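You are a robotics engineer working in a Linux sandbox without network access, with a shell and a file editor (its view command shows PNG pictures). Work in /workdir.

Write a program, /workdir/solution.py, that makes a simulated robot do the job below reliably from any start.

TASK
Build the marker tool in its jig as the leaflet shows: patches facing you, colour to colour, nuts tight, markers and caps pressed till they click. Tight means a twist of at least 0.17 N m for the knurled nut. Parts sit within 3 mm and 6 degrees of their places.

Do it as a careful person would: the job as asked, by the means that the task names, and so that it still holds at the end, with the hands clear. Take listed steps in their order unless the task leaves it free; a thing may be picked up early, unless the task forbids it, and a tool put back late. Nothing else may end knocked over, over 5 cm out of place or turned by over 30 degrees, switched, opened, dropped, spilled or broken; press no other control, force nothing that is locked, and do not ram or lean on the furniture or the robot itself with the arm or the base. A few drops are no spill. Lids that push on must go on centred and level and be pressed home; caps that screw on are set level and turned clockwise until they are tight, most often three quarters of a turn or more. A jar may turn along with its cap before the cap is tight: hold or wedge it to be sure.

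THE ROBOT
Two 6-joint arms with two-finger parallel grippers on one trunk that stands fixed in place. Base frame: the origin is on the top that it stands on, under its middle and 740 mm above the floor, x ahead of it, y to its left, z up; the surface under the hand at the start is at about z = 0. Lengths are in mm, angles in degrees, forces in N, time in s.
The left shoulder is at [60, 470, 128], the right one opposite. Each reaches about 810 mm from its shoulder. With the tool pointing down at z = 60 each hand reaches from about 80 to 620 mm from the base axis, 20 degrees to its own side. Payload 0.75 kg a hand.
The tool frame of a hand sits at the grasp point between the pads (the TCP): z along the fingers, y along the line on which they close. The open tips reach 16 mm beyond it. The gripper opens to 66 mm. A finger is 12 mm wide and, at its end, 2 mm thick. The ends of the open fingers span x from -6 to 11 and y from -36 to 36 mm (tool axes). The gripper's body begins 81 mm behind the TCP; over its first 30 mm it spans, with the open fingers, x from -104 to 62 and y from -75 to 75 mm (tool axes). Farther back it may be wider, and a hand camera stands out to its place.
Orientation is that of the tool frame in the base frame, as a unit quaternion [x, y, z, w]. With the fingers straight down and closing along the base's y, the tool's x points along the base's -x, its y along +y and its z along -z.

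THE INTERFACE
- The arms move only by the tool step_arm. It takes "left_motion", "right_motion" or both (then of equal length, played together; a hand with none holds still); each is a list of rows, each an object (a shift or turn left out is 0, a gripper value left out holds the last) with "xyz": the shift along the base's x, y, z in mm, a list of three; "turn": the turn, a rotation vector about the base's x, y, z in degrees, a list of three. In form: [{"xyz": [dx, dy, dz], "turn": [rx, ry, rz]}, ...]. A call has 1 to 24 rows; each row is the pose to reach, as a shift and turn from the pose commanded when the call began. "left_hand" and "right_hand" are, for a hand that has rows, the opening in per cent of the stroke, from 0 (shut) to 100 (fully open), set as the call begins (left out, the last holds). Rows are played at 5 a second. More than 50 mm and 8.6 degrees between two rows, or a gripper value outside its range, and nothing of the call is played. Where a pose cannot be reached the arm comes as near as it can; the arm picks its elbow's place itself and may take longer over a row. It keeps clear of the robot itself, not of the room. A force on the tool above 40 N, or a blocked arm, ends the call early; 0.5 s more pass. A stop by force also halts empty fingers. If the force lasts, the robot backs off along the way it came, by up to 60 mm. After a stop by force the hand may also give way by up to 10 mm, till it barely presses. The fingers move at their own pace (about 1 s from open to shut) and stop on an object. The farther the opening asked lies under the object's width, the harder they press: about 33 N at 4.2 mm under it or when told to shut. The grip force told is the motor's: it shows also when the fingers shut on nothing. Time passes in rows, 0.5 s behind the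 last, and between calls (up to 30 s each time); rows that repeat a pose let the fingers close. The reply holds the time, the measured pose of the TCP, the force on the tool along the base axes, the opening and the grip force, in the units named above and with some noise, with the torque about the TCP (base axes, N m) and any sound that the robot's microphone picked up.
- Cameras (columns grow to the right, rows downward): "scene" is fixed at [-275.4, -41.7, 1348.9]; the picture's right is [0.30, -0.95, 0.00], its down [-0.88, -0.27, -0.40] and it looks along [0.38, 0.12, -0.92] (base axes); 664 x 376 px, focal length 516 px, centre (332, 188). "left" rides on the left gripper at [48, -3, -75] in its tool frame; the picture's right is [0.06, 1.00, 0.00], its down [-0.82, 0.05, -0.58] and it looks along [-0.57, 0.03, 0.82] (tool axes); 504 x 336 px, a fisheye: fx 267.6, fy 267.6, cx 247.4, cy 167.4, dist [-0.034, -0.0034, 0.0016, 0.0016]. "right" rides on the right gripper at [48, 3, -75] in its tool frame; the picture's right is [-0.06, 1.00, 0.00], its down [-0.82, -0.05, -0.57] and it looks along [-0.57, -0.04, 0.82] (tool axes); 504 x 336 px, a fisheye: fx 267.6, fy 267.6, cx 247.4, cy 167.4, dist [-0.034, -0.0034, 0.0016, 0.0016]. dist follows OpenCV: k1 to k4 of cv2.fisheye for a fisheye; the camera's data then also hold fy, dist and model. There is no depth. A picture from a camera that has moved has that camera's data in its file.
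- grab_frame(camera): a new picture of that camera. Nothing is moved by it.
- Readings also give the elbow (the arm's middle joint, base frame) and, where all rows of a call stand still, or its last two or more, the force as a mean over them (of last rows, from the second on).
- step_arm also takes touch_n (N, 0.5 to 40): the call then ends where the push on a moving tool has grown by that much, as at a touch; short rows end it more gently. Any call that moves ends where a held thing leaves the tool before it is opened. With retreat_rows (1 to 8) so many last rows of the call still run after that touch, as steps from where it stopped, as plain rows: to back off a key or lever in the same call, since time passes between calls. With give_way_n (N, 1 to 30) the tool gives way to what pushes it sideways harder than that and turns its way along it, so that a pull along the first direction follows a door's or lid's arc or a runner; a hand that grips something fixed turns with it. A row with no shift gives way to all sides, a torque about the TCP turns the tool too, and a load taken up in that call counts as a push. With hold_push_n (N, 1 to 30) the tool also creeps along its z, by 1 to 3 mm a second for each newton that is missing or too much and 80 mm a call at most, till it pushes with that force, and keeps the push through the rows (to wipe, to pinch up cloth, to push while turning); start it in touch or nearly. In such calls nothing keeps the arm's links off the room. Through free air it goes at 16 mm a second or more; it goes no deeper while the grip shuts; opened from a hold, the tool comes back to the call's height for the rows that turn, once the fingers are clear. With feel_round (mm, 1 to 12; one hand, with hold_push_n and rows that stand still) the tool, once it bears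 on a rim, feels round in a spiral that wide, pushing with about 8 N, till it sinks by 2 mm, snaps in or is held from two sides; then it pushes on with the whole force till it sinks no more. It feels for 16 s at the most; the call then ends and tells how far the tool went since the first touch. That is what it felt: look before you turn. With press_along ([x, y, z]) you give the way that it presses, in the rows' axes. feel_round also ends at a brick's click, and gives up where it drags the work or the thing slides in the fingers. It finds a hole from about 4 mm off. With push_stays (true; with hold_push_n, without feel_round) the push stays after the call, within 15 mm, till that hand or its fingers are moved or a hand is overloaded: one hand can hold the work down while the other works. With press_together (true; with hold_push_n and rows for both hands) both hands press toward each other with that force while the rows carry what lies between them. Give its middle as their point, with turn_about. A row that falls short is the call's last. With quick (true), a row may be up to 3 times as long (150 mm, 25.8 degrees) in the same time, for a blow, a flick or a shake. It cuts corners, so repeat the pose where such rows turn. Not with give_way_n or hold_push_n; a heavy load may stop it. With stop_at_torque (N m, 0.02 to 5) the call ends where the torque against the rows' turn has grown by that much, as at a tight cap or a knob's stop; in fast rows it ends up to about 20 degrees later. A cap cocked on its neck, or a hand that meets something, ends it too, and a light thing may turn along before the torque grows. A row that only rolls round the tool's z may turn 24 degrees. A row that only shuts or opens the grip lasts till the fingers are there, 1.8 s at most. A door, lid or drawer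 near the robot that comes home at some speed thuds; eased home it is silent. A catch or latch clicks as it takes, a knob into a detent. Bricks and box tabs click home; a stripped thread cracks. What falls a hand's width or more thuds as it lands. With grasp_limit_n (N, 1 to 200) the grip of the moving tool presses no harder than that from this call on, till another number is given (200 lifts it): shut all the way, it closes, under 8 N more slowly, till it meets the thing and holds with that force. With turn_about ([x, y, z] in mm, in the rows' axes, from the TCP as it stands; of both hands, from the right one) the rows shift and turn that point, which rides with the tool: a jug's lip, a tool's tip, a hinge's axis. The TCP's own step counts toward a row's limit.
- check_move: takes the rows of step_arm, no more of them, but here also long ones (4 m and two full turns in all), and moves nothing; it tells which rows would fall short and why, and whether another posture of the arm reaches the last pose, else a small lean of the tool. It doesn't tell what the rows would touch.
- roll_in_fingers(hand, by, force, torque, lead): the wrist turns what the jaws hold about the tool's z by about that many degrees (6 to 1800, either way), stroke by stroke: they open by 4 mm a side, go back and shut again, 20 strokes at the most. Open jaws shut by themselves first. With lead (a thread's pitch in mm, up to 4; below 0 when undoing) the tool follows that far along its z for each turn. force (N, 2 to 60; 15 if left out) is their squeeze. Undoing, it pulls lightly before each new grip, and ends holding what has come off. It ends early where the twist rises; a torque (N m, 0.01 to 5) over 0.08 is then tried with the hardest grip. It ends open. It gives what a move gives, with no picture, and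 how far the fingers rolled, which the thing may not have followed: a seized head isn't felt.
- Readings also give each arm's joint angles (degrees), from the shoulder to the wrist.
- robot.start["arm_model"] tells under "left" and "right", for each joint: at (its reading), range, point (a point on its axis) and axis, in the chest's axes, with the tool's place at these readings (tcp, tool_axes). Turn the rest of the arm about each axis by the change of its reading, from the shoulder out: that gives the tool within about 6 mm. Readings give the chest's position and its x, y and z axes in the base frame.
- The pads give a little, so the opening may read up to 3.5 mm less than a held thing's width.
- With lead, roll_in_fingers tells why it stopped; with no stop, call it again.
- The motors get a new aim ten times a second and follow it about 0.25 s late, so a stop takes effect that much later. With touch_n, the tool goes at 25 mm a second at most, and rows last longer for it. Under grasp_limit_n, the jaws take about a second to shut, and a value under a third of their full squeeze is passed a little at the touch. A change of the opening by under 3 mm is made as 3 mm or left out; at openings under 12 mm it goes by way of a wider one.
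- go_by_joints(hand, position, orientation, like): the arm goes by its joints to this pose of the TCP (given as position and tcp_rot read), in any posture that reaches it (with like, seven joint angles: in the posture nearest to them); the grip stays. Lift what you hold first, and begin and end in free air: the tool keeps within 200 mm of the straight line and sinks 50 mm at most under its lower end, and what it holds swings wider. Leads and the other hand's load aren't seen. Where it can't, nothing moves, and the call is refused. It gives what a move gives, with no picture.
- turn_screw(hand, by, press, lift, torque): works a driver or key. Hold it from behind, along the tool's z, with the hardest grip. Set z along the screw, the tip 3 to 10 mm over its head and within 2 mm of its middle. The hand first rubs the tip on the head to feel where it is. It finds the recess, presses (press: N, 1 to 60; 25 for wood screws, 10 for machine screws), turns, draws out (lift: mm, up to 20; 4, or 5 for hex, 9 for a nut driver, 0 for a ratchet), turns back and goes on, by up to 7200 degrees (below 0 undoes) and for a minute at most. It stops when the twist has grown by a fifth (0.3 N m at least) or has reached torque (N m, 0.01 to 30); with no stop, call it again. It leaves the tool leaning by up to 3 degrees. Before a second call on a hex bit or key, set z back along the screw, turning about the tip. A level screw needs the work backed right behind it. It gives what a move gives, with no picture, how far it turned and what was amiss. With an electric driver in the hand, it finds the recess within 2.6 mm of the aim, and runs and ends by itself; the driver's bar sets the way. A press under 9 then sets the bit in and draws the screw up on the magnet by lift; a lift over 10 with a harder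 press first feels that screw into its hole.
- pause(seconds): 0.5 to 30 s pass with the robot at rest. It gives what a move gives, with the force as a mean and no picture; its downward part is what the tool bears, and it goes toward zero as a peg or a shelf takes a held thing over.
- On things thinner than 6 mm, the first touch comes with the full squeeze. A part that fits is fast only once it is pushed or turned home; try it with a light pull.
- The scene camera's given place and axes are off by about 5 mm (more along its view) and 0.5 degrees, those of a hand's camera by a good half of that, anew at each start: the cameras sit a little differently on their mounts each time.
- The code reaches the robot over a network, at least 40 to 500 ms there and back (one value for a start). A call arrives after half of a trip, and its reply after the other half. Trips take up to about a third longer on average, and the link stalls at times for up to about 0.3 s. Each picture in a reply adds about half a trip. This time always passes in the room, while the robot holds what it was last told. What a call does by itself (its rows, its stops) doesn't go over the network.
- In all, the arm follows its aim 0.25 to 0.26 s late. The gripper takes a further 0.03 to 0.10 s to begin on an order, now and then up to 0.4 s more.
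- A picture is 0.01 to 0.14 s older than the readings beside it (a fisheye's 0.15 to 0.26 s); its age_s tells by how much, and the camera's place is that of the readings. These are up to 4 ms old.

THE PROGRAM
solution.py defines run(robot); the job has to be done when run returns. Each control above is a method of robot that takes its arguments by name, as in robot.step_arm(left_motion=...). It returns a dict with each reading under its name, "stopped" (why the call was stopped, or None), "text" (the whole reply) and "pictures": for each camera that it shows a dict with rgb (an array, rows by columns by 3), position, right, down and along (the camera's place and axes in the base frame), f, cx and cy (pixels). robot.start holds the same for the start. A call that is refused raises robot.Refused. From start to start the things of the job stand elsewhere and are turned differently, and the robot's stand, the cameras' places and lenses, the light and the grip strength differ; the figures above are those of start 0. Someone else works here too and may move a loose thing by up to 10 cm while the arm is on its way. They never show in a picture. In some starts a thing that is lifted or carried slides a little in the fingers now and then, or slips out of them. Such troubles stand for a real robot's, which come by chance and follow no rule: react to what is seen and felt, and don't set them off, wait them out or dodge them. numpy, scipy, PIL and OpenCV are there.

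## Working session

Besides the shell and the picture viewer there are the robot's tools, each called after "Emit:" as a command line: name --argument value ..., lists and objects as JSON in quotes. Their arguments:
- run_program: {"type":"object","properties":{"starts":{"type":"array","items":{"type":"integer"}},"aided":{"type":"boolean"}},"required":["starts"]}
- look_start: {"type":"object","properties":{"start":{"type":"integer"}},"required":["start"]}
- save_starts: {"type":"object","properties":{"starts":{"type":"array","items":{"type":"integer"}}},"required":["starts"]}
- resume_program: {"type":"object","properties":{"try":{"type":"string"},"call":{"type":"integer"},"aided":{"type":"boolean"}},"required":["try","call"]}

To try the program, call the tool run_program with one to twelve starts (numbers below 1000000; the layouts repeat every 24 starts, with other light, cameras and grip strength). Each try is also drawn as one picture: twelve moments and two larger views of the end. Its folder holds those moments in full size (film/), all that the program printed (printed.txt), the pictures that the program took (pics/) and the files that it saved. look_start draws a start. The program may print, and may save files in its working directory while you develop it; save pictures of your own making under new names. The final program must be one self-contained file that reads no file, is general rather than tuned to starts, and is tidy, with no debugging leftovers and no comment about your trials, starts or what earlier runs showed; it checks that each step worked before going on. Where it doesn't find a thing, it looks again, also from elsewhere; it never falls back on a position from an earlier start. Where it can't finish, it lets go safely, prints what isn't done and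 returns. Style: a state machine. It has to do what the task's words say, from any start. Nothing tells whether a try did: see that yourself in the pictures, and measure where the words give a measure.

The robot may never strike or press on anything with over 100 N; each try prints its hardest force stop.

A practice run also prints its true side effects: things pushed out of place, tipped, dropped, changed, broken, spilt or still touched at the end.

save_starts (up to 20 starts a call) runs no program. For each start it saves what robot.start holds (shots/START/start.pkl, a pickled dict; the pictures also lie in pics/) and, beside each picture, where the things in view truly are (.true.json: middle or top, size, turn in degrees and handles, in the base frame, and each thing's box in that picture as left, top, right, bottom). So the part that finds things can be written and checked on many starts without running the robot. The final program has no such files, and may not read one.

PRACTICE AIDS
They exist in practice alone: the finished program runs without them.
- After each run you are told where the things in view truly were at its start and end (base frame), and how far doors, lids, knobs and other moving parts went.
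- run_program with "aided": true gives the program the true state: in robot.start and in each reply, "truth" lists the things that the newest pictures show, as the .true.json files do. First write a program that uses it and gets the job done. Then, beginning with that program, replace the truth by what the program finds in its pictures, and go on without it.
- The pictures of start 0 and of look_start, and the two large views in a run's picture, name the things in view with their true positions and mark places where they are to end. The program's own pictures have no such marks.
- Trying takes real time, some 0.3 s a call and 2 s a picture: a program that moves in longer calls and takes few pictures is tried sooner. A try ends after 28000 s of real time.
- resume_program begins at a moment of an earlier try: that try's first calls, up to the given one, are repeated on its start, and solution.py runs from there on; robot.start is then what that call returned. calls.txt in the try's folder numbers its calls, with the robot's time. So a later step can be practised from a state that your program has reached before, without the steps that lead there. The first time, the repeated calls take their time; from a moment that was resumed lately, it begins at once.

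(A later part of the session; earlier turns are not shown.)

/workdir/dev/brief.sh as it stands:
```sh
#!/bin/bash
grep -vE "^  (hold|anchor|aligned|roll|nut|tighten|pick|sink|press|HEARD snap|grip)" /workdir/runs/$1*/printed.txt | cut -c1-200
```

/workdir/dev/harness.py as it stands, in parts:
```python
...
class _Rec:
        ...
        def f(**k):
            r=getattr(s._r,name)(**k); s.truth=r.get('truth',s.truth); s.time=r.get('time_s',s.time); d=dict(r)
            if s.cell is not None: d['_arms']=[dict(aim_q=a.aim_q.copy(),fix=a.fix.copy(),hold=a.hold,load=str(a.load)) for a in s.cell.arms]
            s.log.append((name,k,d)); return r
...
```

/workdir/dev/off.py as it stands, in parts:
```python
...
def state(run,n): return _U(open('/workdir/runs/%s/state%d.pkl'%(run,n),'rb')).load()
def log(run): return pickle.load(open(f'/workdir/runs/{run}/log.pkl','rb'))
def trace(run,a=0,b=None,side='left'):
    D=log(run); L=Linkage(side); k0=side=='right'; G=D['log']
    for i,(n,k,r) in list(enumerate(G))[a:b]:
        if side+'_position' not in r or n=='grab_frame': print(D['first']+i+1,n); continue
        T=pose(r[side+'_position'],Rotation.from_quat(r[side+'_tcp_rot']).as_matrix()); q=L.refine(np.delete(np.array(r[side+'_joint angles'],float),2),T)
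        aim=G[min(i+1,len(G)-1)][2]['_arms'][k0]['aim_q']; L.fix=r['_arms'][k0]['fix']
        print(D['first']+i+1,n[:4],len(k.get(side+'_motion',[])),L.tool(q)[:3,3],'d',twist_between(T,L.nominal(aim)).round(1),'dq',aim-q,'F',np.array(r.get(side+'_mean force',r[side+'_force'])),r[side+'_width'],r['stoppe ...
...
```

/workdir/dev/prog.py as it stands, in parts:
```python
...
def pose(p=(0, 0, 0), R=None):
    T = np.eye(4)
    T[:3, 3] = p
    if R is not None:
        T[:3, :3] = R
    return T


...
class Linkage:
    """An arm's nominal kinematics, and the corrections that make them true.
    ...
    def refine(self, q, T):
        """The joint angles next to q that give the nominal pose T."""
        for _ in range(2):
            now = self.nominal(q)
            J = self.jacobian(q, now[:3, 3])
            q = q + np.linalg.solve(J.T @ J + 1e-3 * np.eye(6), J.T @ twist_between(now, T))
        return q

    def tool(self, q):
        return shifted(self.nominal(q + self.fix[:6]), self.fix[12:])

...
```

```bash
cd /workdir; dev/brief.sh 050 | head -60; cd dev; cat > t3.py <<'E'
from off import *
trace('050_start113',357,392)
D=log('050_start113')
for i,(n,k,r) in enumerate(D['log'][357:392]):
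    if n=='grab_frame': print(i+358,[ (t['name'],t.get('centre'),t['tilt']) for t in r['truth'] if 'nut' in t['name'] or 'housing' in t['name']])
E
python3 t3.py
```

```text
632 447 [21 13 13 19 24 38 16 34 36 27  6 48 22 26 10 12 14 21 19 28] [0.06 0.06 0.06 0.02 0.02 0.02]
766 627 [27 21 24 25 39 50 24 44 53 31 15 62 29 33 14 20 22 29 25 40] [0.09 0.07 0.15 0.02 0.03 0.02]
[]
[45 t=91] housing
  inspect spring [232. 224.  25.] False 2 0.7
spring left aside cost 3.9 lean 0 40.4 40.4
[70 t=179] spring
housing left  cost 3.6 lean 0 54 54
  check [ 0.54 -0.46 -0.24  0.09 -0.27  0.07] 0.76
[95 t=224] housing
  inspect spring [317.  595.   10.2] True 2 0.71
spring left  cost 17.4 lean 55 40.4 40.4
  glints True
[124 t=284] spring
  inspect spring [159.77  38.38  15.  ] False 2 0.74
spring left  cost 4.6 lean 0 40.4 40.4
trouble: the spring does not go in
[158 t=351] spring
  inspect spring [159.66  39.47  15.  ] False 2 0.73
spring left  cost 4.6 lean 0 40.4 40.4
  glints True
[186 t=405] spring
  inspect spring [168. 259.  15.] False 2 0.69
spring left  cost 4.9 lean 0 40.4 40.4
trouble: the spring does not go in
[220 t=477] spring
  inspect spring [172.28 261.45  15.  ] False 2 0.72
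spring left  cost 5.0 lean 0 40.4 40.4
  glints True
[247 t=528] spring
teal plunger left  cost 5.2 lean 0 38 38
  check [-0.47  0.41 -0.34 -0.   -0.22  0.  ] 0.66
[273 t=578] teal plunger
purple plunger left  cost 4.5 lean 0 38 38
  check [-0.41 -0.27  0.05  0.08 -0.44 -0.  ] 0.62
[296 t=620] purple plunger
orange plunger left  cost 4.7 lean 0 38 38
  check [-0.08  0.56 -0.44 -0.09 -0.25 -0.  ] 0.68
[319 t=664] orange plunger
plate left  cost 4.5 lean 0 54 54
trouble: the plate does not go in
  check [-0.14  0.98 -0.5  -0.04  0.13  0.17] 0.73
[357 t=734] plate
nut left  cost 5.8 lean 0 43.2 43.2
  nudge 2.67 10.3 [-1.54 -4.93 10.75] [-6.09  6.98 -3.23]
  HEARD thud
trouble: the nut is not on its stud
  check [-0.77 -0.03  1.28 -0.04 -0.07 -0.  ] 0.1
  check [-2.5   0.62 -0.5  -0.04 -0.08 -0.  ] 0.12
trouble: the nut is not in its place
[393 t=805] nut
trouble: the nut was not found
[440 t=938] nut
trouble: the nut was not found
[478 t=1058] nut
trouble: the nut was not found
[516 t=1174] nut
trouble: the nut was not found
[554 t=1296] nut
not done: nut, nut, teal marker, purple marker, orange marker, teal cap, purple cap, orange cap
358 step 9 [258.68  73.05  65.46] d [-1.5 -5.2  3.9 -0.9 -0.4  0.1] dq [ 0.44 -0.21 -0.46  0.06 -0.36  0.54] F [-4.99 11.27 -0.82] 42.9 
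359 grab_frame
360 step 5 [257.49  71.91  42.  ] d [-2.2 -0.4  0.8 -0.4 -0.1  0.2] dq [ 0.25 -0.41  0.51  0.08 -0.5   0.38] F [ 1.39 -2.16  4.27] 42.9 
361 grab_frame
362 step 4 [257.29  72.69  22.6 ] d [-1.4 -0.6  0.4 -0.1 -0.2  0.1] dq [ 0.26 -0.14  0.15 -0.18 -0.18  0.45] F [ 1.69 -2.59  3.97] 42.9 
363 step 5 [257.29  72.69  22.3 ] d [ 0.7 -3.7 12.3 -1.5 -0.8  0.1] dq [ 0.14 -1.47 -0.16 -0.05 -0.03  0.23] F [ 4.07 -7.73  1.56] 21.4 
364 step 7 [256.94  72.74  61.69] d [ 2.  -5.4 24.4 -3.  -1.5 -0.1] dq [ 0.09 -2.79 -0.47 -0.05 -0.15  0.01] F [ 0.01  0.53 -7.33] 21.4 
365 grab_frame
366 step 10 [265.5  280.24 159.96] d [-1.3  2.   8.3 -0.8 -1.1 -0.1] dq [-0.01 -1.67 -0.01 -0.15  0.36 -0.1 ] F [ 7.05 -7.41  0.59] 21.4 
367 step 4 [265.6  281.72 139.87] d [ 0.5 -0.6 -1.1  0.3 -0.1 -0.3] dq [ 0.25  0.32 -0.11 -0.34 -0.05  0.03] F [ 0.24 -1.06  4.86] 21.4 
368 grab_frame
369 step 3 [264.38 280.47 133.04] d [ 0.5  0.1 -0.6 -0.1  0.3 -0.2] dq [-0.28  0.2  -0.07  0.3   0.02 -0.59] F [ 0.29 -1.19  4.45] 21.4 
370 grab_frame
371 step 2 [266.18 279.65 128.85] d [ 3.1 -2.9  4.3 -1.  -0.6 -0.1] dq [-0.18 -0.21 -0.63  0.31 -0.27 -0.43] F [-7.3  5.8 -1.3] 21.4 
372 step 2 [265.77 279.65 128.93] d [-2.  -1.7  8.8 -1.5 -1.3 -0.6] dq [ 0.38 -1.93  0.17  0.21 -0.22 -0.25] F [ 9.5 -5.8 -0.6] 21.4 
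373 step 2 [265.38 279.55 128.93] d [-1.7 -1.7  9.1 -1.5 -1.4 -0.2] dq [ 0.35 -1.93  0.13  0.22 -0.23  0.08] F [ 9.1 -5.9 -0.7] 21.4 
374 step 2 [265.18 279.55 129.03] d [-1.6 -1.8  9.1 -1.6 -1.4 -0.1] dq [ 0.34 -1.94  0.11  0.21 -0.25  0.21] F [ 6.6 -4.1 -2.8] 21.4 
375 step 2 [264.98 279.55 129.02] d [-1.4 -1.8  9.3 -1.5 -1.3 -0.1] dq [ 0.33 -1.86  0.01  0.21 -0.14  0.19] F [ 5.  -3.8 -1.8] 21.4 
376 step 2 [265.09 277.37 131.18] d [ 1.7 -2.7 11.6 -1.8 -1.8 -0.2] dq [ 0.11 -1.79 -0.5   0.07 -0.23 -0.12] F [-0.1  0.4 -5.2] 21.4 
377 step 5 [265.76 276.84 129.44] d [-0.8  2.7 -6.9  0.7  0.3  0.1] dq [-0.07  0.46  0.94 -0.34 -0.76  0.1 ] F [-0.8 -0.7 19.9] 21.4 
378 step 18 [259.46 280.79 128.95] d [ 0.8  2.2  2.1 -0.1 -0.7 -0.2] dq [-0.16 -0.71  0.27 -0.41 -0.16 -0.18] F [ 3.  -6.8  9.4] 21.4 
379 step 4 [260.54 278.13 129.38] d [ 1.  -4.1  3.8 -0.5 -0.3 -0.1] dq [ 0.37  0.08 -0.84  0.12  0.24  0.28] F [-6.09  6.98 -3.23] 21.4 
380 step 3 [258.3  281.91 129.27] d [-0.6 -0.1  7.6 -1.4 -0.8  0.2] dq [-0.22 -1.62  0.07  0.49 -0.04 -0.17] F [ 7.7 -8.4  2.2] 21.4 
381 step 3 [258.1  282.11 129.17] d [ 0.5 -1.7  5.9 -0.9 -0.8 -0.3] dq [ 0.15 -0.89 -0.31  0.06  0.   -0.13] F [ 1.05  0.15 -2.43] 34.3 
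382 grab_frame
383 step 17 [258.49 281.91 129.56] d [ 0.1 -1.5  5.5 -0.8 -0.8  0.6] dq [ 0.23 -0.9  -0.22 -0.04 -0.01  0.83] F [-0.7 -0.2 -1.4] 34.3 
384 step 2 [265.2  281.74 127.69] d [ 3.3 -2.4  4.  -0.6 -0.6 -0.1] dq [-0.13 -0.06 -0.73  0.08 -0.05 -0.23] F [-7.2  4.8 -2.7] 34.3 
385 step 3 [265.29 281.44 128.08] d [ 0.3 -1.1  5.6 -0.7 -0.8 -0.2] dq [ 0.15 -0.89 -0.24 -0.04  0.07 -0.04] F [-0.78  0.79 -2.27] 14.4 
386 step 2 [264.9  280.95 128.39] d [ 0.8 -0.9  5.7 -0.9 -0.9 -0.2] dq [ 0.   -1.01 -0.13  0.04 -0.16 -0.22] F [-0.4 -0.5 -2.7] 0.0 
387 step 8 [264.75 280.78 170.44] d [ 0.6 -0.5 12.8 -1.5 -1.7 -0.2] dq [-0.01 -1.79 -0.75 -0.02  0.29 -0.19] F [ 1.43 -0.28 -6.73] 0.0 
388 grab_frame
389 step 24 [236.39 316.04 192.8 ] d [-0.9  1.3  4.2 -0.9 -1.2 -0. ] dq [-0.16 -1.38  0.32  0.09 -0.38 -0.24] F [ 5.8 -5.9  4.1] 65.9 
390 step 1 [236.2  316.14 192.5 ] d [-0.7  1.2  4.5 -0.9 -1.2 -0.2] dq [-0.21 -1.34  0.24  0.15 -0.34 -0.46] F [ 5.61 -5.68  4.28] 65.9 
391 grab_frame
392 step 17 [237.66 247.86 192.55] d [ 0.3 -2.6  3.5 -0.5 -0.5  0. ] dq [ 0.28 -0.05 -0.64 -0.18  0.13  0.32] F [-3.29  8.62 -4.57] 65.9 
359 [('tool housing', [270.0, 215.0, 59.0], 0), ('knurled nut', [213.0, -65.0, 8.0], 0), ('knurled nut', [260.0, 73.0, 8.0], 0)]
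361 [('tool housing', [270.0, 215.0, 59.0], 0), ('knurled nut', [213.0, -65.0, 8.0], 0), ('knurled nut', [260.0, 73.0, 8.0], 0)]
365 [('tool housing', [270.0, 215.0, 59.0], 0), ('knurled nut', [213.0, -65.0, 8.0], 0), ('knurled nut', [260.0, 73.0, 48.0], 0)]
368 [('tool housing', [270.0, 215.0, 59.0], 0), ('knurled nut', [213.0, -65.0, 8.0], 0), ('knurled nut', [271.0, 282.0, 125.0], 1)]
370 [('tool housing', [270.0, 215.0, 59.0], 0), ('knurled nut', [213.0, -65.0, 8.0], 0), ('knurled nut', [269.0, 281.0, 119.0], 1)]
382 [('tool housing', [270.0, 215.0, 59.0], 0), ('knurled nut', [213.0, -65.0, 8.0], 0), ('knurled nut', [-100.0, 104.0, -158.0], 172)]
388 [('tool housing', [270.0, 215.0, 59.0], 0), ('knurled nut', [213.0, -65.0, 8.0], 0), ('knurled nut', [-89.0, 123.0, -732.0], 0)]
391 [('tool housing', [270.0, 215.0, 59.0], 0), ('knurled nut', [213.0, -65.0, 8.0], 0), ('knurled nut', [-89.0, 123.0, -732.0], 0)]
```

```bash
cd /workdir; grep -l "feel_round" runs/*/solution.py dev/*.py | head; grep -l "hold_push_n=" runs/*/solution.py | head -20; grep -n "nut\|nudge\|sink\|aligned\|trouble\|anchor" runs/048_start108/printed.txt | tail -42 | cut -c1-150; cat dev/dry.out
```

```text
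runs/016_start43/solution.py
runs/018_start43/solution.py
runs/019_start43/solution.py
runs/020_start26/solution.py
runs/021_start26/solution.py
runs/022_start26/solution.py
runs/023_start26/solution.py
runs/024_start26/solution.py
runs/025_start26/solution.py
runs/026_start26/solution.py
runs/016_start43/solution.py
runs/018_start43/solution.py
runs/019_start43/solution.py
runs/020_start26/solution.py
runs/021_start26/solution.py
runs/022_start26/solution.py
runs/023_start26/solution.py
runs/024_start26/solution.py
runs/025_start26/solution.py
runs/026_start26/solution.py
runs/027_start26/solution.py
runs/028_start26/solution.py
runs/029_start26/solution.py
runs/030_start26/solution.py
runs/031_start26/solution.py
runs/032_start26/solution.py
runs/033_start26/solution.py
runs/034_start26/solution.py
runs/035_start26/solution.py
runs/036_start26/solution.py
201:  nut [ 0.42 -0.14  1.73  0.32 -0.46 -0.  ] 0.58 [-0.03  1.44 23.69]
203:  nut [ 1.13  0.02  0.98  0.28 -0.42 -0.  ] 0.54 [-0.22  0.94 22.98]
205:  nut [ 0.58  0.4   1.08  0.39 -0.73 -0.  ] 0.6 [ 0.41  0.88 22.86]
218:  nut [-0.91 -0.05  0.49  0.38  0.1   0.  ] 0.57 [ 2.17  0.35 23.29]
220:  nut [-1.24  0.12  0.35 -0.26 -0.37  0.  ] 0.23 [-9.41 -3.05 25.21]
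224:[470 t=776] nut
225:nut right aside cost 3.7 lean 0 43.2 43.2
226:  pick nut [ 0.51  0.51  0.24  0.01 -0.07  0.  ] 0.63
227:  pick nut [-0.21  0.04  0.42  0.17 -0.02  0.02] 0.65
231:  sink -0.3 [ 0.09 -0.45  1.82 -0.04  0.09 -0.06] [-0.3 -6.5  6. ] None
232:[490 t=810] nut
233:nut left  cost 4.2 lean 0 43.2 43.2
234:  pick nut [-1.92  0.65 -0.07 -0.06  0.05  0.  ] 0.7
235:  pick nut [-0.02 -0.09 -0.19 -0.24  0.2  -0.02] 0.66
239:  anchor [-0.54  0.24  0.01] [-0.56  0.23 -0.  ] 0.0 3.67
241:  anchor [-0.61  0.14  0.08] [-0.63  0.14  0.09] 0.0 3.67
242:  aligned [ 0.28  0.2  11.3 ] [ 0.01  0.04 -0.01]
243:  sink 4.5 [ 0.52 -1.49 10.38 -0.55 -0.22 -0.24] [ 0.9 -2.4 18.2] None
245:  anchor [-0.4   0.15  0.08] [-0.37  0.16  0.09] 0.0 3.67
247:trouble: the nut does not go onto its stud
249:  anchor [-0.6   0.52 -0.1 ] [-0.62  0.48 -0.13] 0.0 3.97
251:  anchor [-0.55  0.5  -0.01] [-0.56  0.51 -0.01] 0.0 3.97
252:  aligned [-0.05 -0.25 11.76] [-0.05 -0.01 -0.02]
253:  sink 4.5 [-0.03  0.63  8.33  0.28 -0.01  0.  ] [-0.9 -0.4 17.6] None
255:  anchor [-0.56  0.19 -0.09] [-0.55  0.19 -0.08] 0.0 3.97
257:trouble: the nut does not go onto its stud
259:  anchor [-0.64  0.53 -0.04] [-0.65  0.47 -0.07] 0.0 3.69
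261:  anchor [-0.48  0.12 -0.12] [-0.49  0.12 -0.13] 0.0 3.69
262:  aligned [ 0.2  -0.23 11.26] [-0.26  0.09  0.31]
263:  sink 4.5 [ 1.06 -2.07  9.79 -0.49 -0.48  0.01] [ 0.2 -1.4 15.3] None
265:  anchor [-0.58  0.36  0.15] [-0.61  0.33  0.14] 0.0 3.69
267:trouble: the nut does not go onto its stud
269:  anchor [-0.59  0.31 -0.09] [-0.61  0.28 -0.11] 0.0 3.54
271:  anchor [-0.56  0.47 -0.08] [-0.58  0.43 -0.11] 0.0 3.54
272:  aligned [-0.19 -0.21 10.49] [ 0.07 -0.05 -0.01]
273:  sink 4.5 [-0.59  0.74  8.09 -0.18  0.03  0.  ] [ 0.2 -1.2 18.1] None
275:  anchor [-0.45  0.28  0.11] [-0.5   0.29  0.12] 0.0 3.54
277:trouble: the nut does not go onto its stud
279:  anchor [-0.62  0.6  -0.14] [-0.61  0.53 -0.19] 0.0 6.0
281:  anchor [-0.43  0.3   0.73] [-0.49  0.31  0.75] 0.08 6.0
282:  aligned [ 0.18  0.36 18.63] [ 0.05 -0.04  0.09]
283:not done: nut, teal marker, purple marker, orange marker, teal cap, purple cap, orange cap
0 0 33s purple cap[212, 181, 18] l>aside c6 l80; nut[238, -160, 8] r>aside c4 l10; nut[366, -189, 8] r>aside c5 l0; teal cap[62, -86, 8] r>aside c6 l80; teal cap[220, -20, 7] l c17 l65; purple cap[340, 100, 7] l c16 l65; orange cap[153, 15, 8] l>aside c5 l90
0 1 31s purple cap[212, 181, 18] l>aside c8 l90; nut[238, -160, 8] r>aside c4 l10; nut[366, -189, 8] r>aside c5 l0; teal cap[62, -86, 8] r>aside c8 l110; teal cap[220, -20, 7] l c17 l65; purple cap[340, 100, 7] l c16 l65; orange cap[153, 15, 8] l>aside c5 l90
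1 0 28s teal cap[277, 179, 18] l>aside c6 l90; nut[439, -31, 8] r>aside c4 l10; nut[489, -46, 8] r>aside c6 l20; purple marker[353, -135, 70] l c16 l55; teal cap[120, 140, 7] l>aside c4 l90; purple cap[358, 53, 8] l>aside c5 l80; purple cap[120, 120, 7] l c15 l55; orange cap[131, -10, 8] r>aside(end) c8 l90; orange cap[140, 0, 7] l c16 l65
1 1 29s teal cap[277, 179, 18] l>aside c7 l90; nut[439, -31, 8] r>aside c4 l10; nut[489, -46, 8] r>aside c6 l20; purple marker[353, -135, 70] l c16 l55; teal cap[120, 140, 7] l>aside c4 l90; purple cap[358, 53, 8] l>aside c5 l100; purple cap[120, 120, 7] l c15 l55; orange cap[131, -10, 8] r>aside c5 l70; orange cap[140, 0, 7] l c16 l65
2 0 26s nut[430, -145, 8] r>aside c6 l0; purple cap[308, 66, 8] l>aside(end) c6 l90
2 1 28s nut[430, -145, 8] r>aside c6 l0; teal cap[105, 3, 8] l>aside c17 l110; purple cap[308, 66, 8] l>aside(end) c7 l90; orange cap[258, -62, 8] r>aside c4 l90
3 0 27s orange cap[272, 186, 18] l>aside(end) c12 l90; nut[414, 3, 8] l>aside c5 l20; teal cap[164, 208, 8] l>aside c5 l100; purple cap[377, 111, 8] l>aside c4 l100
3 1 24s orange cap[272, 186, 18] l>aside c8 l80; nut[414, 3, 8] l>aside c5 l20
4 0 26s spring[258, 173, 25] l>aside c4 l0; purple marker[249, -191, 70] l c15 l45; teal cap[506, -104, 8] r>aside c6 l80; teal cap[120, 0, 7] l c15 l55; purple cap[301, -153, 8] l c18 l45
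4 1 32s spring[258, 173, 25] l>aside c4 l0; purple marker[249, -191, 70] l c15 l45; teal cap[506, -104, 8] r>aside(end) c15 l90; teal cap[120, 0, 7] l c15 l55; purple cap[301, -153, 8] r>aside(end) c13 l90; purple cap[120, 0, 7] l c17 l65; orange cap[369, -83, 8] r>aside c9 l70
5 0 33s spring[226, 123, 25] l>aside c6 l10; nut[429, -107, 8] r>aside c5 l10; teal cap[124, 57, 8] l>aside c5 l90; purple cap[158, 177, 8] l c17 l65; orange cap[274, -157, 13] r>aside c10 l70; orange cap[140, -20, 7] l c16 l65
5 1 31s spring[226, 123, 25] l>aside c6 l10; nut[429, -107, 8] r>aside c5 l10; teal cap[124, 57, 8] l>aside c4 l90; purple cap[158, 177, 8] l>aside c11 l120; orange cap[274, -157, 13] r>aside c7 l100; orange cap[140, -20, 7] l c16 l65
6 0 22s purple marker[420, -120, 70] l c16 l55; teal cap[72, 124, 8] l>aside c6 l100; orange cap[231, 2, 8] l>aside c3 l90
6 1 20s purple marker[420, -120, 70] l c16 l55; purple cap[166, -76, 8] r>aside c4 l90; orange cap[231, 2, 8] l c18 l65
7 0 29s teal cap[305, 271, 18] l>aside(end) c9 l90; nut[496, -118, 8] r>aside c5 l0; purple cap[196, 272, 8] l>aside(end) c9 l90; orange cap[123, 119, 8] l>aside c4 l90
7 1 24s teal cap[305, 271, 18] l>aside(end) c9 l90; nut[496, -118, 8] r>aside c5 l0; orange cap[123, 119, 8] l c18 l65
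8 0 33s spring[272, 200, 25] l>aside c5 l10; spring[226, 222, 25] l>aside c4 l0; teal cap[451, -27, 8] r>aside c8 l110; purple cap[470, 205, 8] l c19 l65; orange cap[181, 12, 8] l>aside c4 l100
8 1 31s spring[272, 200, 25] l>aside c5 l10; spring[226, 222, 25] l>aside c4 l0; teal cap[451, -27, 8] r>aside c14 l80; purple cap[470, 205, 8] l>aside c4 l100; orange cap[181, 12, 8] l>aside c4 l90
9 0 30s spring[210, 297, 10] l>aside(end) c7 l90; spring[380, 200, 10] l c15 l45; nut[283, 119, 8] l>aside c8 l30; teal cap[331, 51, 8] l>aside c4 l90; purple cap[483, -212, 8] r>aside c5 l80; purple cap[160, -20, 7] l c16 l65; orange cap[122, -114, 8] r>aside c4 l90
9 1 29s spring[210, 297, 10] l>aside(end) c7 l90; spring[380, 200, 10] l c15 l45; nut[283, 119, 8] l>aside c8 l30; teal cap[331, 51, 8] l>aside c4 l100; purple cap[483, -212, 8] r>aside(end) c12 l90; purple cap[160, -20, 7] l c16 l65
10 0 24s spring[255, 196, 25] l>aside c4 l10; orange cap[236, -225, 8] r>aside(end) c12 l90
10 1 25s spring[255, 196, 25] l>aside c4 l10; teal cap[234, -33, 8] r>aside c4 l90; purple cap[300, 5, 8] l c17 l65; orange cap[236, -225, 8] r>aside(end) c12 l90
11 0 26s spring[230, 141, 25] l>aside c4 l10; nut[90, -55, 8] r>aside c5 l20; purple cap[329, 88, 8] l>aside c5 l100
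11 1 28s spring[230, 141, 25] l>aside c4 l10; nut[90, -55, 8] r>aside c5 l20; purple cap[329, 88, 8] l c16 l65
12 0 32s spring[228, 206, 25] l>aside c5 l10; nut[430, -106, 8] r>aside c4 l0; nut[489, -152, 8] r>aside c4 l0; purple marker[326, -168, 70] l c16 l55; teal cap[117, -127, 8] r>aside c4 l90; teal cap[140, -20, 7] l c15 l45; purple cap[417, 80, 8] l>aside c4 l90; orange cap[298, -175, 16] r>aside(end) c11 l90; orange cap[140, -20, 7] l c16 l65
12 1 29s spring[228, 206, 25] l>aside c5 l10; nut[430, -106, 8] r>aside c4 l0; nut[489, -152, 8] r>aside c4 l0; purple marker[326, -168, 70] l c16 l55; teal cap[117, -127, 8] r>aside c4 l90; teal cap[140, -20, 7] l c15 l45; orange cap[298, -175, 16] r>aside(end) c12 l90; orange cap[140, -20, 7] l c16 l65
13 0 29s purple cap[278, 135, 18] l>aside c20 l90; nut[193, -238, 8] r>aside c5 l10; nut[410, -77, 8] r>aside c4 l10; teal cap[443, 168, 8] l>aside c4 l90
13 1 26s purple cap[278, 135, 18] l>aside c6 l80; nut[193, -238, 8] r>aside c5 l10; nut[410, -77, 8] r>aside c4 l10; teal cap[443, 168, 8] l c18 l65; orange cap[456, -89, 8] r>aside c4 l90; orange cap[140, 0, 7] l c16 l65
14 0 32s spring[121, 363, 15] l>aside c17 l20; nut[577, -105, 8] r>aside c5 l20; purple cap[457, 310, 8] l c17 l65; orange cap[40, 93, 8] l>aside(end) c9 l90
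14 1 32s spring[121, 363, 15] l>aside c17 l20; nut[577, -105, 8] r>aside c5 l20; teal cap[461, -16, 8] r>aside(end) c7 l90; purple cap[457, 310, 8] l c20 l65
15 0 41s spring[221, 246, 25] l>aside c5 l10; nut[466, -69, 8] r>aside c5 l10; teal cap[91, 148, 8] l>aside c4 l90; purple cap[196, -62, 8] r>aside c6 l80; orange cap[170, 11, 8] l c17 l65
```

```bash
cd /workdir; cat src/e_fit.py src/f_parts.py; awk '/^spring left  cost/{f=1} /^\[/{f=0} f' runs/050_start113/printed.txt | grep -E "grip|hold|sink|trouble|aligned" | cut -c1-100
```

```text
# ------------------------------------------------------------- fitting edges

def open_mask(view):
    """The pixels that show neither the fingers nor the lens's rim."""
    if "open" not in view.cache:
        mask = view.lens_mask().astype(np.uint8)
        back = inverse(view.arm.true_mount())
        for finger in finger_points(view.width, np.linspace(16, -68, 20), (0, 0.5, 1)):
            uv = view.pixels(place(back, finger))
            for a in range(19):
                cv2.fillConvexPoly(mask, cv2.convexHull(np.vstack([uv[a::20], uv[a + 1::20]]).astype(np.int32)), 0)
        view.cache["open"] = cv2.erode(mask, np.ones((7, 7)), borderType=cv2.BORDER_CONSTANT, borderValue=0)
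    return view.cache["open"]


def in_sight(view, points, others=(), margin=1.0):
    """Where points show in a view, and which of them nothing hides."""
    uv = view.project(points)
    seen = sample(open_mask(view), uv, cv2.INTER_NEAREST) > 0
    for other in others:
        if seen.any() and lies_between(other, view.eye, points[seen]):
            seen[seen] = ~other.hides(view.eye, points[seen], margin)
    return uv, seen


def lies_between(thing, eye, points):
    reach, to = points - eye, thing.middle - eye
    along = np.clip(reach @ to / (reach ** 2).sum(1), 0, 1)
    return ((reach * along[:, None] - to) ** 2).sum(1).min() < (thing.shape.radius + 3) ** 2


def edge_map(view):
    """How strong an edge each pixel has, in units of the grain, as a vector of twice its direction."""
    if "edges" not in view.cache:
        rgb = view.rgb.astype(np.float32)
        grey = rgb.mean(2, keepdims=True)
        image = cv2.GaussianBlur(grey + 1.6 * (rgb - grey), (0, 0), 0.7)
        gx, gy = cv2.Scharr(image, -1, 1, 0), cv2.Scharr(image, -1, 0, 1)
        field = np.dstack([(gx * gx - gy * gy).sum(2), 2 * (gx * gy).sum(2)])
        grain = np.percentile(np.hypot(field[..., 0], field[..., 1])[open_mask(view) > 0], 35)
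        view.cache["edges"] = field / np.float32(grain)
    return view.cache["edges"]


def edge_samples(view, shape, T, others=(), spacing=2.5):
    """A shape's visible edge points: where they are, where they show, and the normals there."""
    eye = place(inverse(T), view.eye)
    edges = shape.seen_edges(eye, max(1, int(spacing * norm(eye - shape.middle) / view.f / EDGE_STEP)))
    points = place(T, edges[:, :3])
    uv, seen = in_sight(view, points, others)
    points, uv = points[seen], uv[seen]
    along = view.project(points + 0.1 * edges[seen, 3:] @ T[:3, :3].T) - uv
    long = np.hypot(*along.T) > 0.03 * view.f / norm(eye - shape.middle)
    return points[long], uv[long], unit(along[long, ::-1] * (1, -1))


def across(field, uv, normals):
    """The strength of the edges at uv that lie across the normals."""
    values = sample(field, uv)
    nx, ny = normals[..., 0], normals[..., 1]
    return values[..., 0] * (nx * nx - ny * ny) + values[..., 1] * 2 * nx * ny


def nearest_edges(view, uv, normals, reach):
    """For each sample, the distance along its normal to the likeliest edge, and how clear that is."""
    steps = np.arange(-math.ceil(2 * reach) - 2, math.ceil(2 * reach) + 3.0)
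    places = uv[:, None] + steps[:, None] * normals[:, None]
    along = normals[:, None, ::-1] * (1.0, -1.0)
    strength = np.maximum(sum(across(edge_map(view), places + k * along, normals[:, None]) for k in (-1, 0, 1)) / 3, 0)
    strength = np.sqrt(strength) * sample(open_mask(view), places, cv2.INTER_NEAREST)
    before, here, after = strength[:, :-2], strength[:, 1:-1], strength[:, 2:]
    peak = (here >= before) & (here > after)
    offset = steps[1:-1] + np.clip(0.5 * (after - before) / np.maximum(2 * here - before - after, 1e-6), -0.5, 0.5)
    clear = peak * here ** 2 / (here ** 2 + 10) * (0.5 + 0.5 * here / (here.max(1, keepdims=True) + 1e-6))
    best = (np.arange(len(uv)), (clear * np.exp(-0.5 * (offset / reach) ** 2)).argmax(1))
    return offset[best], clear[best]


def fit_edges(shape, T, views, spread, others=(), reaches=(4, 3, 2, 1.5, 1, 1), axes=None, about=None):
    """Moves a shape from T until its edges lie on those of the views.

    spread is how far T may be off: shift and turn about the given axes.
    Returns the pose, and the share of its edges that were found.
    """
    axes = np.kron(np.eye(2), np.eye(3) if axes is None else axes)
    about = place(T, shape.middle if about is None else about)
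    first, moved, share = T, np.zeros(6), 0.0
    for reach in reaches:
        A, b = np.diag(np.asarray(spread, float) ** -2), -moved / np.square(spread)
        found = count = 0
        for view in views:
            points, uv, normals = edge_samples(view, shape, T, others)
            if len(points) < 4:
                continue
            offset, clear = nearest_edges(view, uv, normals, reach)
            shift = np.stack([((view.project(points + 0.01 * e) - uv) * normals).sum(1) * 100 for e in np.eye(3)], 1)
            J = np.c_[shift, np.radians(np.cross(points - about - axes[:3, :3] @ moved[:3], shift))] @ axes
            weight = clear / (1 + (offset / reach) ** 2) ** 2
            weight *= 2 / reach / (1 + weight.sum() / 150)
            A += J.T @ (J * weight[:, None])
            b += J.T @ (weight * offset)
            found, count = found + (clear * np.exp(-0.5 * (offset / 0.9) ** 2)).sum(), count + len(points)
        moved += np.linalg.solve(A, b)
        T, share = twisted(first, axes @ moved, about), found / (count + 10)
    return T, share


# --------------------------------------------------------------------- parts

COLOURS = ("orange", "purple", "teal")
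ROUND = ("spring", "plunger", "nut", "marker", "cap")
BORES, STUDS = (-30.0, 0.0, 30.0), (-66.0, 66.0)
HOUSING_TOP, PLATE_TOP, SEAT = 80.0, 90.0, 10.0


def jig_shape():
    boxes = [(-109.5, 109.5, -44, 44, 0, 10)]
    for side in (-1, 1):
        span = lambda a, b: sorted((side * a, side * b))
        boxes += [(*span(56, 85), -23.8, 23.8, 10, 74.7), (*span(78.3, 85), -23.8, 23.8, 74.7, 84.5),
                  (*span(56, 78.3), -23.8, -17.4, 74.7, 84.5), (*span(56, 78.3), 17.4, 23.8, 74.7, 84.5)]
    return Shape(boxes, marks=[ring(10, 4.7, x, y) for x in (-98, 98) for y in (-33, 33)])


def spring_wire():
    turns = np.linspace(0, 7.5, 240)
    z = np.interp(turns, (0, 0.9, 6.6, 7.5), (0.7, 1.9, 28.1, 29.3))
    return np.c_[9.5 * np.cos(2 * np.pi * turns), 9.5 * np.sin(2 * np.pi * turns), z]


def patch(x):
    return outline(*[(x + dx, -17, z) for dx, z in ((-11.4, 51.3), (11.4, 51.3), (11.4, 75.7), (-11.4, 75.7))])


SHAPES = {
    "jig": jig_shape(),
    "marker rack": Shape([(-85, 85, -85, 25, 0, 8.5), (-75, 75, -16, 16, 8.5, 40.5)],
                         [(x, -62, 8.5, 23.5, 4.9) for x in (-52, 0, 52)]),
    "plate rack": Shape([(-90, 90, -90.5, 28.6, 0, 8), (-49, -42, -23, 23, 8, 16), (42, 49, -23, 23, 8, 16)],
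                        [(x, -62.6, 8, 20.3, 6.4) for x in (-55, 0, 55)]),
    "housing": Shape([(-78, 78, -17, 17, 64.7, 80), (-46.5, 46.5, -17, 17, 8.3, 64.7)],
                     [(0, 0, 0, 3, 30)] + [(x, 0, 80, 98, 2.3) for x in STUDS],
                     [ring(80, 11.25, x) for x in BORES] + [patch(x) for x in BORES]),
    "plate": Shape([(-78, 78, -17, 17, 0, 10)], (),
                   [ring(10, 10.2, x) for x in BORES] + [ring(10, 3.5, x) for x in STUDS]),
    "spring": turned_shape((0, 30, 10.2), clear=True),
    "plunger": turned_shape((2, 34.5, 10.95), (34.5, 50, 9), marks=[ring(50, 6.1)]),
    "nut": turned_shape((5.8, 14.05, 11.8), (14.05, 16, 11), (0, 5.8, 7), smooth=True, marks=[
        ring(*circle) for circle in ((0, 3.15), (0, 7), (5.8, 11.8), (14.05, 11.8), (16, 11), (16, 3.15))]),
    "marker": turned_shape((3, 84.5, 5.7), (84.5, 86.3, 7), (86.3, 107.6, 5), (107.6, 117, 2.85), (117, 121, 1.7)),
    "cap": turned_shape((0, 47, 7.4), (47, 49.1, 6.6), marks=[ring(0, 7.35), ring(0, 5.9), ring(49.1, 6.6)], smooth=True),
}
  grip 19.5 [ 0.92  1.23  0.18 -0.05 -0.11  0.29]
  hold [-1.62  0.09  2.3   0.    0.   -0.  ] 1.28 19.5
  hold [-1.85  0.    2.63  0.    0.   -0.  ] 0.94 19.5
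  hold [-1.08  0.12  1.53  0.    0.   -0.  ] 1.04 19.5
  aligned [-0.23  0.26 17.79] [ 0.11 -0.04 -0.18]
  sink 10.5 [-0.58  0.5   9.91  0.11 -0.21 -0.28] [2.3 1.4 5.9] None
  sink 0 [-1.53 -0.01 -0.18  0.05 -0.19 -0.56] [1.6 0.5 6.4] None
  grip 19.5 [-1.11 -1.57  0.17  0.56 -0.43 -0.19]
  hold [0.78 0.21 0.01 0.   0.   0.  ] 0.77 19.5
  hold [0.72 0.17 0.01 0.   0.   0.  ] 0.51 19.5
  hold [1.35 0.31 0.01 0.   0.   0.  ] 0.49 19.5
  aligned [ 1.05 -0.46 17.84] [ 0.01 -0.12  0.07]
  sink 10.5 [ 1.44 -1.98 14.59 -0.32 -0.27  0.05] [ 1.8 -3.6 18.2] None
trouble: the spring does not go in
  hold [1.48 0.24 0.01 0.   0.   0.  ] 0.7 19.5
  sink -0.3 [ 0.01 -0.29 -0.03  0.26  0.01  0.01] [-1.3 -2.7  3.8] None
  grip 19.5 [ 0.19 -0.73 -0.44  0.13  0.35 -0.05]
  hold [-0.77  0.19  0.01  0.    0.    0.  ] 0.71 19.5
  hold [-0.17  0.3   0.    0.    0.    0.  ] 0.51 19.5
  hold [-0.21  0.2   0.    0.    0.    0.  ] 0.47 19.5
  aligned [-0.02  0.12 18.48] [-0.01  0.14 -0.09]
  sink 10.5 [ 0.27 -0.43 11.09 -0.02  0.15 -0.11] [ 1.1 -0.3  4.7] None
  sink 0 [ 0.16 -0.2   0.6  -0.03  0.16 -0.14] [ 1.7 -0.9  4.8] None
  grip 19.5 [-1.22  1.26  0.51 -0.08 -0.33 -0.5 ]
  hold [0.48 0.28 0.   0.   0.   0.  ] 0.92 19.5
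  hold [0.84 0.07 0.   0.   0.   0.  ] 0.6 19.5
  hold [0.86 0.01 0.   0.   0.   0.  ] 0.63 19.5
  aligned [ 1.4  -0.52 17.31] [-0.04 -0.34  0.14]
  sink 10.5 [ 1.75 -2.98 14.66 -0.45 -0.57 -0.11] [ 4.1 -4.4 14.9] None
trouble: the spring does not go in
  hold [1.67 0.31 0.01 0.   0.   0.  ] 0.69 19.1
  sink -0.3 [ 1.06 -0.16  0.02  0.06  0.16 -0.11] [ 0.9 -1.8  5.4] None
  grip 18.7 [ 0.43 -0.1   0.48  0.02 -0.01  0.11]
  hold [0.1  0.22 0.   0.   0.   0.  ] 0.78 18.7
  hold [0.54 0.21 0.   0.   0.   0.  ] 0.57 18.7
  hold [0.53 0.35 0.   0.   0.   0.  ] 0.6 18.7
  aligned [-0.16 -0.11 17.8 ] [0.2  0.   0.02]
  sink 10.5 [ 0.7  -0.45 11.28  0.04  0.18 -0.08] [ 0.6 -1.3  4.3] None
  sink 0 [ 0.3  -0.72 -0.04 -0.13  0.03 -0.11] [ 2.6 -2.2  5.6] None
```

```bash
cd /workdir/dev; cat > t4.py <<'E'
from off import *
import sys
def tr(run,a,b):
    D=log(run); L=Linkage('left'); G=D['log']; last=None
    for i,(n,k,r) in list(enumerate(G))[a:b]:
        if n=='grab_frame': print(i+1,n); continue
        T=pose(r['left_position'],Rotation.from_quat(r['left_tcp_rot']).as_matrix()); q=L.refine(np.delete(np.array(r['left_joint angles'],float),2),T)
        aim=G[min(i+1,len(G)-1)][2]['_arms'][0]['aim_q']; L.fix=r['_arms'][0]['fix']
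        print(i+1,n[:4],len(k.get('left_motion',[])),L.tool(q)[:3,3],'moved',q-last if last is not None else q,'lead',aim-q,'F',np.array(r.get('left_mean force',r['left_force'])))
        last=q
tr('050_start113',136,150); print(); tr('050_start113',198,212); print(); tr('050_start113',365,380)
E
python3 t4.py
```

```text
137 step 12 [266.59 215.55 153.29] moved [ 51.48  -3.83 108.77  -0.13  73.8  -39.94] lead [-0.13 -1.63 -0.01  0.07  0.03 -0.4 ] F [ 7.01 -9.48  0.45]
138 step 4 [266.   213.54 133.61] moved [ 0.07  1.33  2.4   0.38 -3.65 -0.37] lead [ 0.07  0.01  0.11  0.06 -0.18 -0.03] F [ 0.74 -1.15  5.02]
139 grab_frame
140 step 3 [266.39 213.   127.61] moved [-0.07  0.48  0.65  0.13 -1.14 -0.12] lead [ 0.31 -0.02  0.24 -0.43 -0.3   0.63] F [ 0.41 -0.87  5.23]
141 grab_frame
142 step 2 [265.73 213.51 126.92] moved [ 0.25 -0.08  0.24 -0.38 -0.12  0.7 ] lead [ 0.14 -1.86  0.23 -0.13 -0.45  0.22] F [ 8.1 -9.3  1.2]
143 step 2 [264.53 212.51 127.19] moved [ 0.15 -0.17  0.14  0.22 -0.22 -0.26] lead [-0.   -1.7   0.11 -0.01 -0.28  0.11] F [ 5.5 -8.1  0.5]
144 step 2 [266.03 212.5  125.91] moved [-0.06  0.27 -0.05 -0.25 -0.19  0.35] lead [-0.2  -0.04 -0.77 -0.08 -0.08  0.11] F [-5.5  8.5 -2. ]
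145 step 2 [266.02 211.41 127.7 ] moved [-0.02  0.02 -0.39  0.24  0.35 -0.11] lead [-0.19 -2.02 -0.38  0.01 -0.12 -0.17] F [ 1.7 -3.8 -3.9]
146 step 2 [265.73 212.51 127.18] moved [ 0.01 -0.29  0.45 -0.15 -0.37  0.06] lead [-0.19 -1.76  0.09 -0.18 -0.08 -0.24] F [ 2.9 -5.1 -2.5]
147 step 2 [266.53 212.5  126.01] moved [-0.05  0.32 -0.13 -0.1   0.06 -0.02] lead [-0.14 -0.12 -0.71 -0.09  0.21 -0.22] F [-6.6  8.1 -3.3]
148 step 5 [266.82 211.18 122.78] moved [ 0.05  0.21  0.41  0.08 -0.98  0.02] lead [-0.19  0.17  0.81  0.13 -0.61 -0.23] F [ 1.8 -3.6 18.2]
149 step 2 [266.83 210.98 122.98] moved [ 0.02  0.01 -0.06 -0.    0.04  0.02] lead [-0.05 -0.97 -0.26 -0.04 -0.12 -0.01] F [-3.   3.2 -2.9]
150 step 6 [268.28 210.24 153.95] moved [-0.17 -1.57 -4.39  0.11  5.83 -0.19] lead [ 0.12 -2.06 -0.47 -0.15  0.03 -0.01] F [-0.31 -0.75 -6.65]

199 step 11 [266.93 185.12 153.45] moved [ 54.13   0.77 103.35   0.57  74.87 -38.29] lead [-0.15  0.11 -0.89  0.09  0.17  0.14] F [-6.47  8.28 -3.62]
200 step 4 [265.96 184.52 134.87] moved [ 0.17  0.99  2.47  0.02 -3.35  0.13] lead [-0.02  0.07  0.06  0.27 -0.25  0.19] F [ 1.67 -0.96  4.58]
201 grab_frame
202 step 3 [265.64 183.59 128.67] moved [-0.08  0.5   0.62  0.38 -1.06  0.11] lead [ 0.22  0.01  0.28 -0.11 -0.5   0.34] F [ 0.95 -1.32  5.24]
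203 grab_frame
204 step 2 [265.85 183.27 126.45] moved [ 0.09 -0.    0.45 -0.17 -0.77  0.14] lead [ 0.12  0.09 -0.01 -0.29 -0.01  0.25] F [ 1.4 -1.7  4.6]
205 step 2 [265.77 184.28 126.19] moved [ 0.02  0.09 -0.06 -0.19  0.34 -0.08] lead [ 0.1   0.   -0.88 -0.13  0.04  0.37] F [-5.9  8.6 -3.8]
206 step 2 [265.76 182.68 127.84] moved [ 0.06 -0.18 -0.12  0.17 -0.2   0.41] lead [ 0.04 -1.86 -0.79  0.01 -0.11  0.02] F [ 0.5 -2.  -5.6]
207 step 2 [266.86 183.08 127.07] moved [-0.06  0.2  -0.09 -0.22  0.04 -0.07] lead [-0.18 -0.02 -0.7  -0.06  0.2  -0.35] F [-6.7  7.8 -2.2]
208 step 2 [265.64 184.97 126.47] moved [-0.18 -0.17  0.34  0.3   0.15 -0.28] lead [ 0.   -1.9  -0.13 -0.04  0.07 -0.1 ] F [  7.  -10.3   1. ]
209 step 2 [267.17 183.07 125.66] moved [ 0.21  0.23 -0.12 -0.44 -0.51  0.44] lead [ 0.08 -0.09 -0.96  0.08  0.26 -0.1 ] F [-5.8  8.6 -3.2]
210 step 4 [267.38 180.85 123.03] moved [ 0.15  0.21  0.27  0.05 -0.95 -0.11] lead [-0.08  0.17  0.66  0.36 -0.29 -0.43] F [ 4.1 -4.4 14.9]
211 step 2 [267.29 181.06 123.35] moved [ 0.05  0.02 -0.09 -0.11  0.2   0.09] lead [-0.09 -1.04 -0.35  0.11 -0.22 -0.18] F [-0.4  0.8 -1. ]
212 step 6 [267.67 180.32 153.81] moved [-0.02 -1.56 -4.14  0.09  5.58 -0.17] lead [-0.07 -2.08 -0.77  0.02  0.17 -0.16] F [-0.23 -0.01 -6.8 ]

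366 step 10 [265.5  280.24 159.96] moved [ 42.9  -13.51 117.54   0.57  74.05 -48.54] lead [-0.01 -1.67 -0.01 -0.15  0.36 -0.1 ] F [ 7.05 -7.41  0.59]
367 step 4 [265.6  281.72 139.87] moved [-0.25  0.9   3.12  0.02 -4.02 -0.14] lead [ 0.25  0.32 -0.11 -0.34 -0.05  0.03] F [ 0.24 -1.06  4.86]
368 grab_frame
369 step 3 [264.38 280.47 133.04] moved [-0.07  0.37  1.02  0.63 -1.47 -0.3 ] lead [-0.28  0.2  -0.07  0.3   0.02 -0.59] F [ 0.29 -1.19  4.45]
370 grab_frame
371 step 2 [266.18 279.65 128.85] moved [-0.09  1.24 -0.37 -0.05  0.05 -0.08] lead [-0.18 -0.21 -0.63  0.31 -0.27 -0.43] F [-7.3  5.8 -1.3]
372 step 2 [265.77 279.65 128.93] moved [-0.03 -0.13  0.11  0.13 -0.09 -0.24] lead [ 0.38 -1.93  0.17  0.21 -0.22 -0.25] F [ 9.5 -5.8 -0.6]
373 step 2 [265.38 279.55 128.93] moved [ 0.07 -0.04  0.04 -0.   -0.    0.07] lead [ 0.35 -1.93  0.13  0.22 -0.23  0.08] F [ 9.1 -5.9 -0.7]
374 step 2 [265.18 279.55 129.03] moved [ 0.03 -0.03  0.01  0.    0.02 -0.14] lead [ 0.34 -1.94  0.11  0.21 -0.25  0.21] F [ 6.6 -4.1 -2.8]
375 step 2 [264.98 279.55 129.02] moved [ 0.02 -0.1   0.1   0.01 -0.12  0.02] lead [ 0.33 -1.86  0.01  0.21 -0.14  0.19] F [ 5.  -3.8 -1.8]
376 step 2 [265.09 277.37 131.18] moved [ 0.22 -0.08 -0.36  0.13  0.1   0.34] lead [ 0.11 -1.79 -0.5   0.07 -0.23 -0.12] F [-0.1  0.4 -5.2]
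377 step 5 [265.76 276.84 129.44] moved [-0.13 -0.01  0.37  0.17 -0.8  -0.69] lead [-0.07  0.46  0.94 -0.34 -0.76  0.1 ] F [-0.8 -0.7 19.9]
378 step 18 [259.46 280.79 128.95] moved [   0.62   -1.09    1.16   -0.49    0.31 -104.33] lead [-0.16 -0.71  0.27 -0.41 -0.16 -0.18] F [ 3.  -6.8  9.4]
379 step 4 [260.54 278.13 129.38] moved [ 0.61  0.41 -0.48 -0.53 -0.02  0.46] lead [ 0.37  0.08 -0.84  0.12  0.24  0.28] F [-6.09  6.98 -3.23]
380 step 3 [258.3  281.91 129.27] moved [-0.4  -0.6   0.61  0.23  0.28 -0.61] lead [-0.22 -1.62  0.07  0.49 -0.04 -0.17] F [ 7.7 -8.4  2.2]
```

```bash
cd /workdir/dev; cat > t5.py <<'E'
from off import *
for run in ('048_start108','049_start132','050_start113'):
    D=log(run); L=Linkage('left'); G=D['log']; last=None; out=[]; tip=[]; ph=None
    for i,(n,k,r) in enumerate(G[:-1]):
        if n=='grab_frame': continue
        T=pose(r['left_position'],Rotation.from_quat(r['left_tcp_rot']).as_matrix()); q=L.refine(np.delete(np.array(r['left_joint angles'],float),2),T)
        aim=G[i+1][2]['_arms'][0]['aim_q']
        if last is not None and 'left_motion' in k and len(k['left_motion'])==4 and k.get('grasp_limit_n')==200: out.append(q-last); tip.append(T[:3,3]-lp)
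        last=q; lp=T[:3,3]
    out=np.array(out); print(run,len(out),'rms',np.sqrt((out**2).mean(0)),'median',np.median(abs(out),0),'tip',np.sqrt((np.array(tip)**2).mean(0)),np.median(np.abs(tip),0))
    job=state(run,max(int(f.split('state')[-1][:-4]) for f in glob.glob(f'/workdir/runs/{run}/state*.pkl'))); print(job.cell.left.lag_model.T)
E
python3 t5.py; tail -16 dry.out | cut -c1-330
```

```text
048_start108 11 rms [0.03 0.03 0.04 0.1  0.08 0.09] median [0.02 0.01 0.01 0.01 0.04 0.05] tip [0.32 0.29 0.24] [0.1 0.1 0.2]
[[-0.15  0.05 -0.08  0.1  -0.02 -0.22]
 [ 0.   -0.34 -0.14 -0.26 -0.33  0.  ]
 [ 0.19  0.41  0.15  0.15  0.19  0.18]
 [ 0.    0.19  0.1   0.   -0.08  0.  ]]
049_start132 22 rms [0.04 0.05 0.08 0.11 0.1  0.13] median [0.02 0.05 0.05 0.07 0.06 0.09] tip [0.29 0.26 0.18] [0.1  0.1  0.15]
[[ 0.17 -0.03  0.19  0.11 -0.16  0.09]
 [ 0.   -0.33 -0.18 -0.48 -0.11  0.  ]
 [ 0.19  0.39  0.2   0.17  0.14  0.2 ]
 [ 0.    0.2   0.08  0.    0.22  0.  ]]
050_start113 11 rms [0.06 0.05 0.06 0.09 0.18 0.07] median [0.05 0.03 0.03 0.05 0.14 0.04] tip [0.31 0.53 0.22] [0.3 0.4 0.2]
[[ 0.13 -0.12  0.29 -0.01  0.03  0.02]
 [ 0.   -0.34 -0.22 -0.57 -0.32  0.  ]
 [ 0.17  0.5   0.27  0.13  0.15  0.21]
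 [ 0.    0.17  0.08  0.   -0.04  0.  ]]
8 1 31s spring[272, 200, 25] l>aside c5 l10; spring[226, 222, 25] l>aside c4 l0; teal cap[451, -27, 8] r>aside c14 l80; purple cap[470, 205, 8] l>aside c4 l100; orange cap[181, 12, 8] l>aside c4 l90
9 0 30s spring[210, 297, 10] l>aside(end) c7 l90; spring[380, 200, 10] l c15 l45; nut[283, 119, 8] l>aside c8 l30; teal cap[331, 51, 8] l>aside c4 l90; purple cap[483, -212, 8] r>aside c5 l80; purple cap[160, -20, 7] l c16 l65; orange cap[122, -114, 8] r>aside c4 l90
9 1 29s spring[210, 297, 10] l>aside(end) c7 l90; spring[380, 200, 10] l c15 l45; nut[283, 119, 8] l>aside c8 l30; teal cap[331, 51, 8] l>aside c4 l100; purple cap[483, -212, 8] r>aside(end) c12 l90; purple cap[160, -20, 7] l c16 l65
10 0 24s spring[255, 196, 25] l>aside c4 l10; orange cap[236, -225, 8] r>aside(end) c12 l90
10 1 25s spring[255, 196, 25] l>aside c4 l10; teal cap[234, -33, 8] r>aside c4 l90; purple cap[300, 5, 8] l c17 l65; orange cap[236, -225, 8] r>aside(end) c12 l90
11 0 26s spring[230, 141, 25] l>aside c4 l10; nut[90, -55, 8] r>aside c5 l20; purple cap[329, 88, 8] l>aside c5 l100
11 1 28s spring[230, 141, 25] l>aside c4 l10; nut[90, -55, 8] r>aside c5 l20; purple cap[329, 88, 8] l c16 l65
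12 0 32s spring[228, 206, 25] l>aside c5 l10; nut[430, -106, 8] r>aside c4 l0; nut[489, -152, 8] r>aside c4 l0; purple marker[326, -168, 70] l c16 l55; teal cap[117, -127, 8] r>aside c4 l90; teal cap[140, -20, 7] l c15 l45; purple cap[417, 80, 8] l>aside c4 l90; orange cap[298, -175, 16] r>aside(end) c11 l90; orange cap[140, -20
12 1 29s spring[228, 206, 25] l>aside c5 l10; nut[430, -106, 8] r>aside c4 l0; nut[489, -152, 8] r>aside c4 l0; purple marker[326, -168, 70] l c16 l55; teal cap[117, -127, 8] r>aside c4 l90; teal cap[140, -20, 7] l c15 l45; orange cap[298, -175, 16] r>aside(end) c12 l90; orange cap[140, -20, 7] l c16 l65
13 0 29s purple cap[278, 135, 18] l>aside c20 l90; nut[193, -238, 8] r>aside c5 l10; nut[410, -77, 8] r>aside c4 l10; teal cap[443, 168, 8] l>aside c4 l90
13 1 26s purple cap[278, 135, 18] l>aside c6 l80; nut[193, -238, 8] r>aside c5 l10; nut[410, -77, 8] r>aside c4 l10; teal cap[443, 168, 8] l c18 l65; orange cap[456, -89, 8] r>aside c4 l90; orange cap[140, 0, 7] l c16 l65
14 0 32s spring[121, 363, 15] l>aside c17 l20; nut[577, -105, 8] r>aside c5 l20; purple cap[457, 310, 8] l c17 l65; orange cap[40, 93, 8] l>aside(end) c9 l90
14 1 32s spring[121, 363, 15] l>aside c17 l20; nut[577, -105, 8] r>aside c5 l20; teal cap[461, -16, 8] r>aside(end) c7 l90; purple cap[457, 310, 8] l c20 l65
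15 0 41s spring[221, 246, 25] l>aside c5 l10; nut[466, -69, 8] r>aside c5 l10; teal cap[91, 148, 8] l>aside c4 l90; purple cap[196, -62, 8] r>aside c6 l80; orange cap[170, 11, 8] l c17 l65
15 1 39s spring[221, 246, 25] l>aside c5 l10; nut[466, -69, 8] r>aside c5 l10; teal cap[91, 148, 8] l c20 l65; orange cap[170, 11, 8] l c17 l65
16 0 36s spring[188, 485, 10] l>aside(end) c19 l90; nut[248, 77, 8] l>aside c7 l20; teal cap[473, 57, 8] l>aside c13 l100; orange cap[230, -169, 8] r>aside(end) c12 l90; orange cap[140, 0, 7] l c16 l65
```

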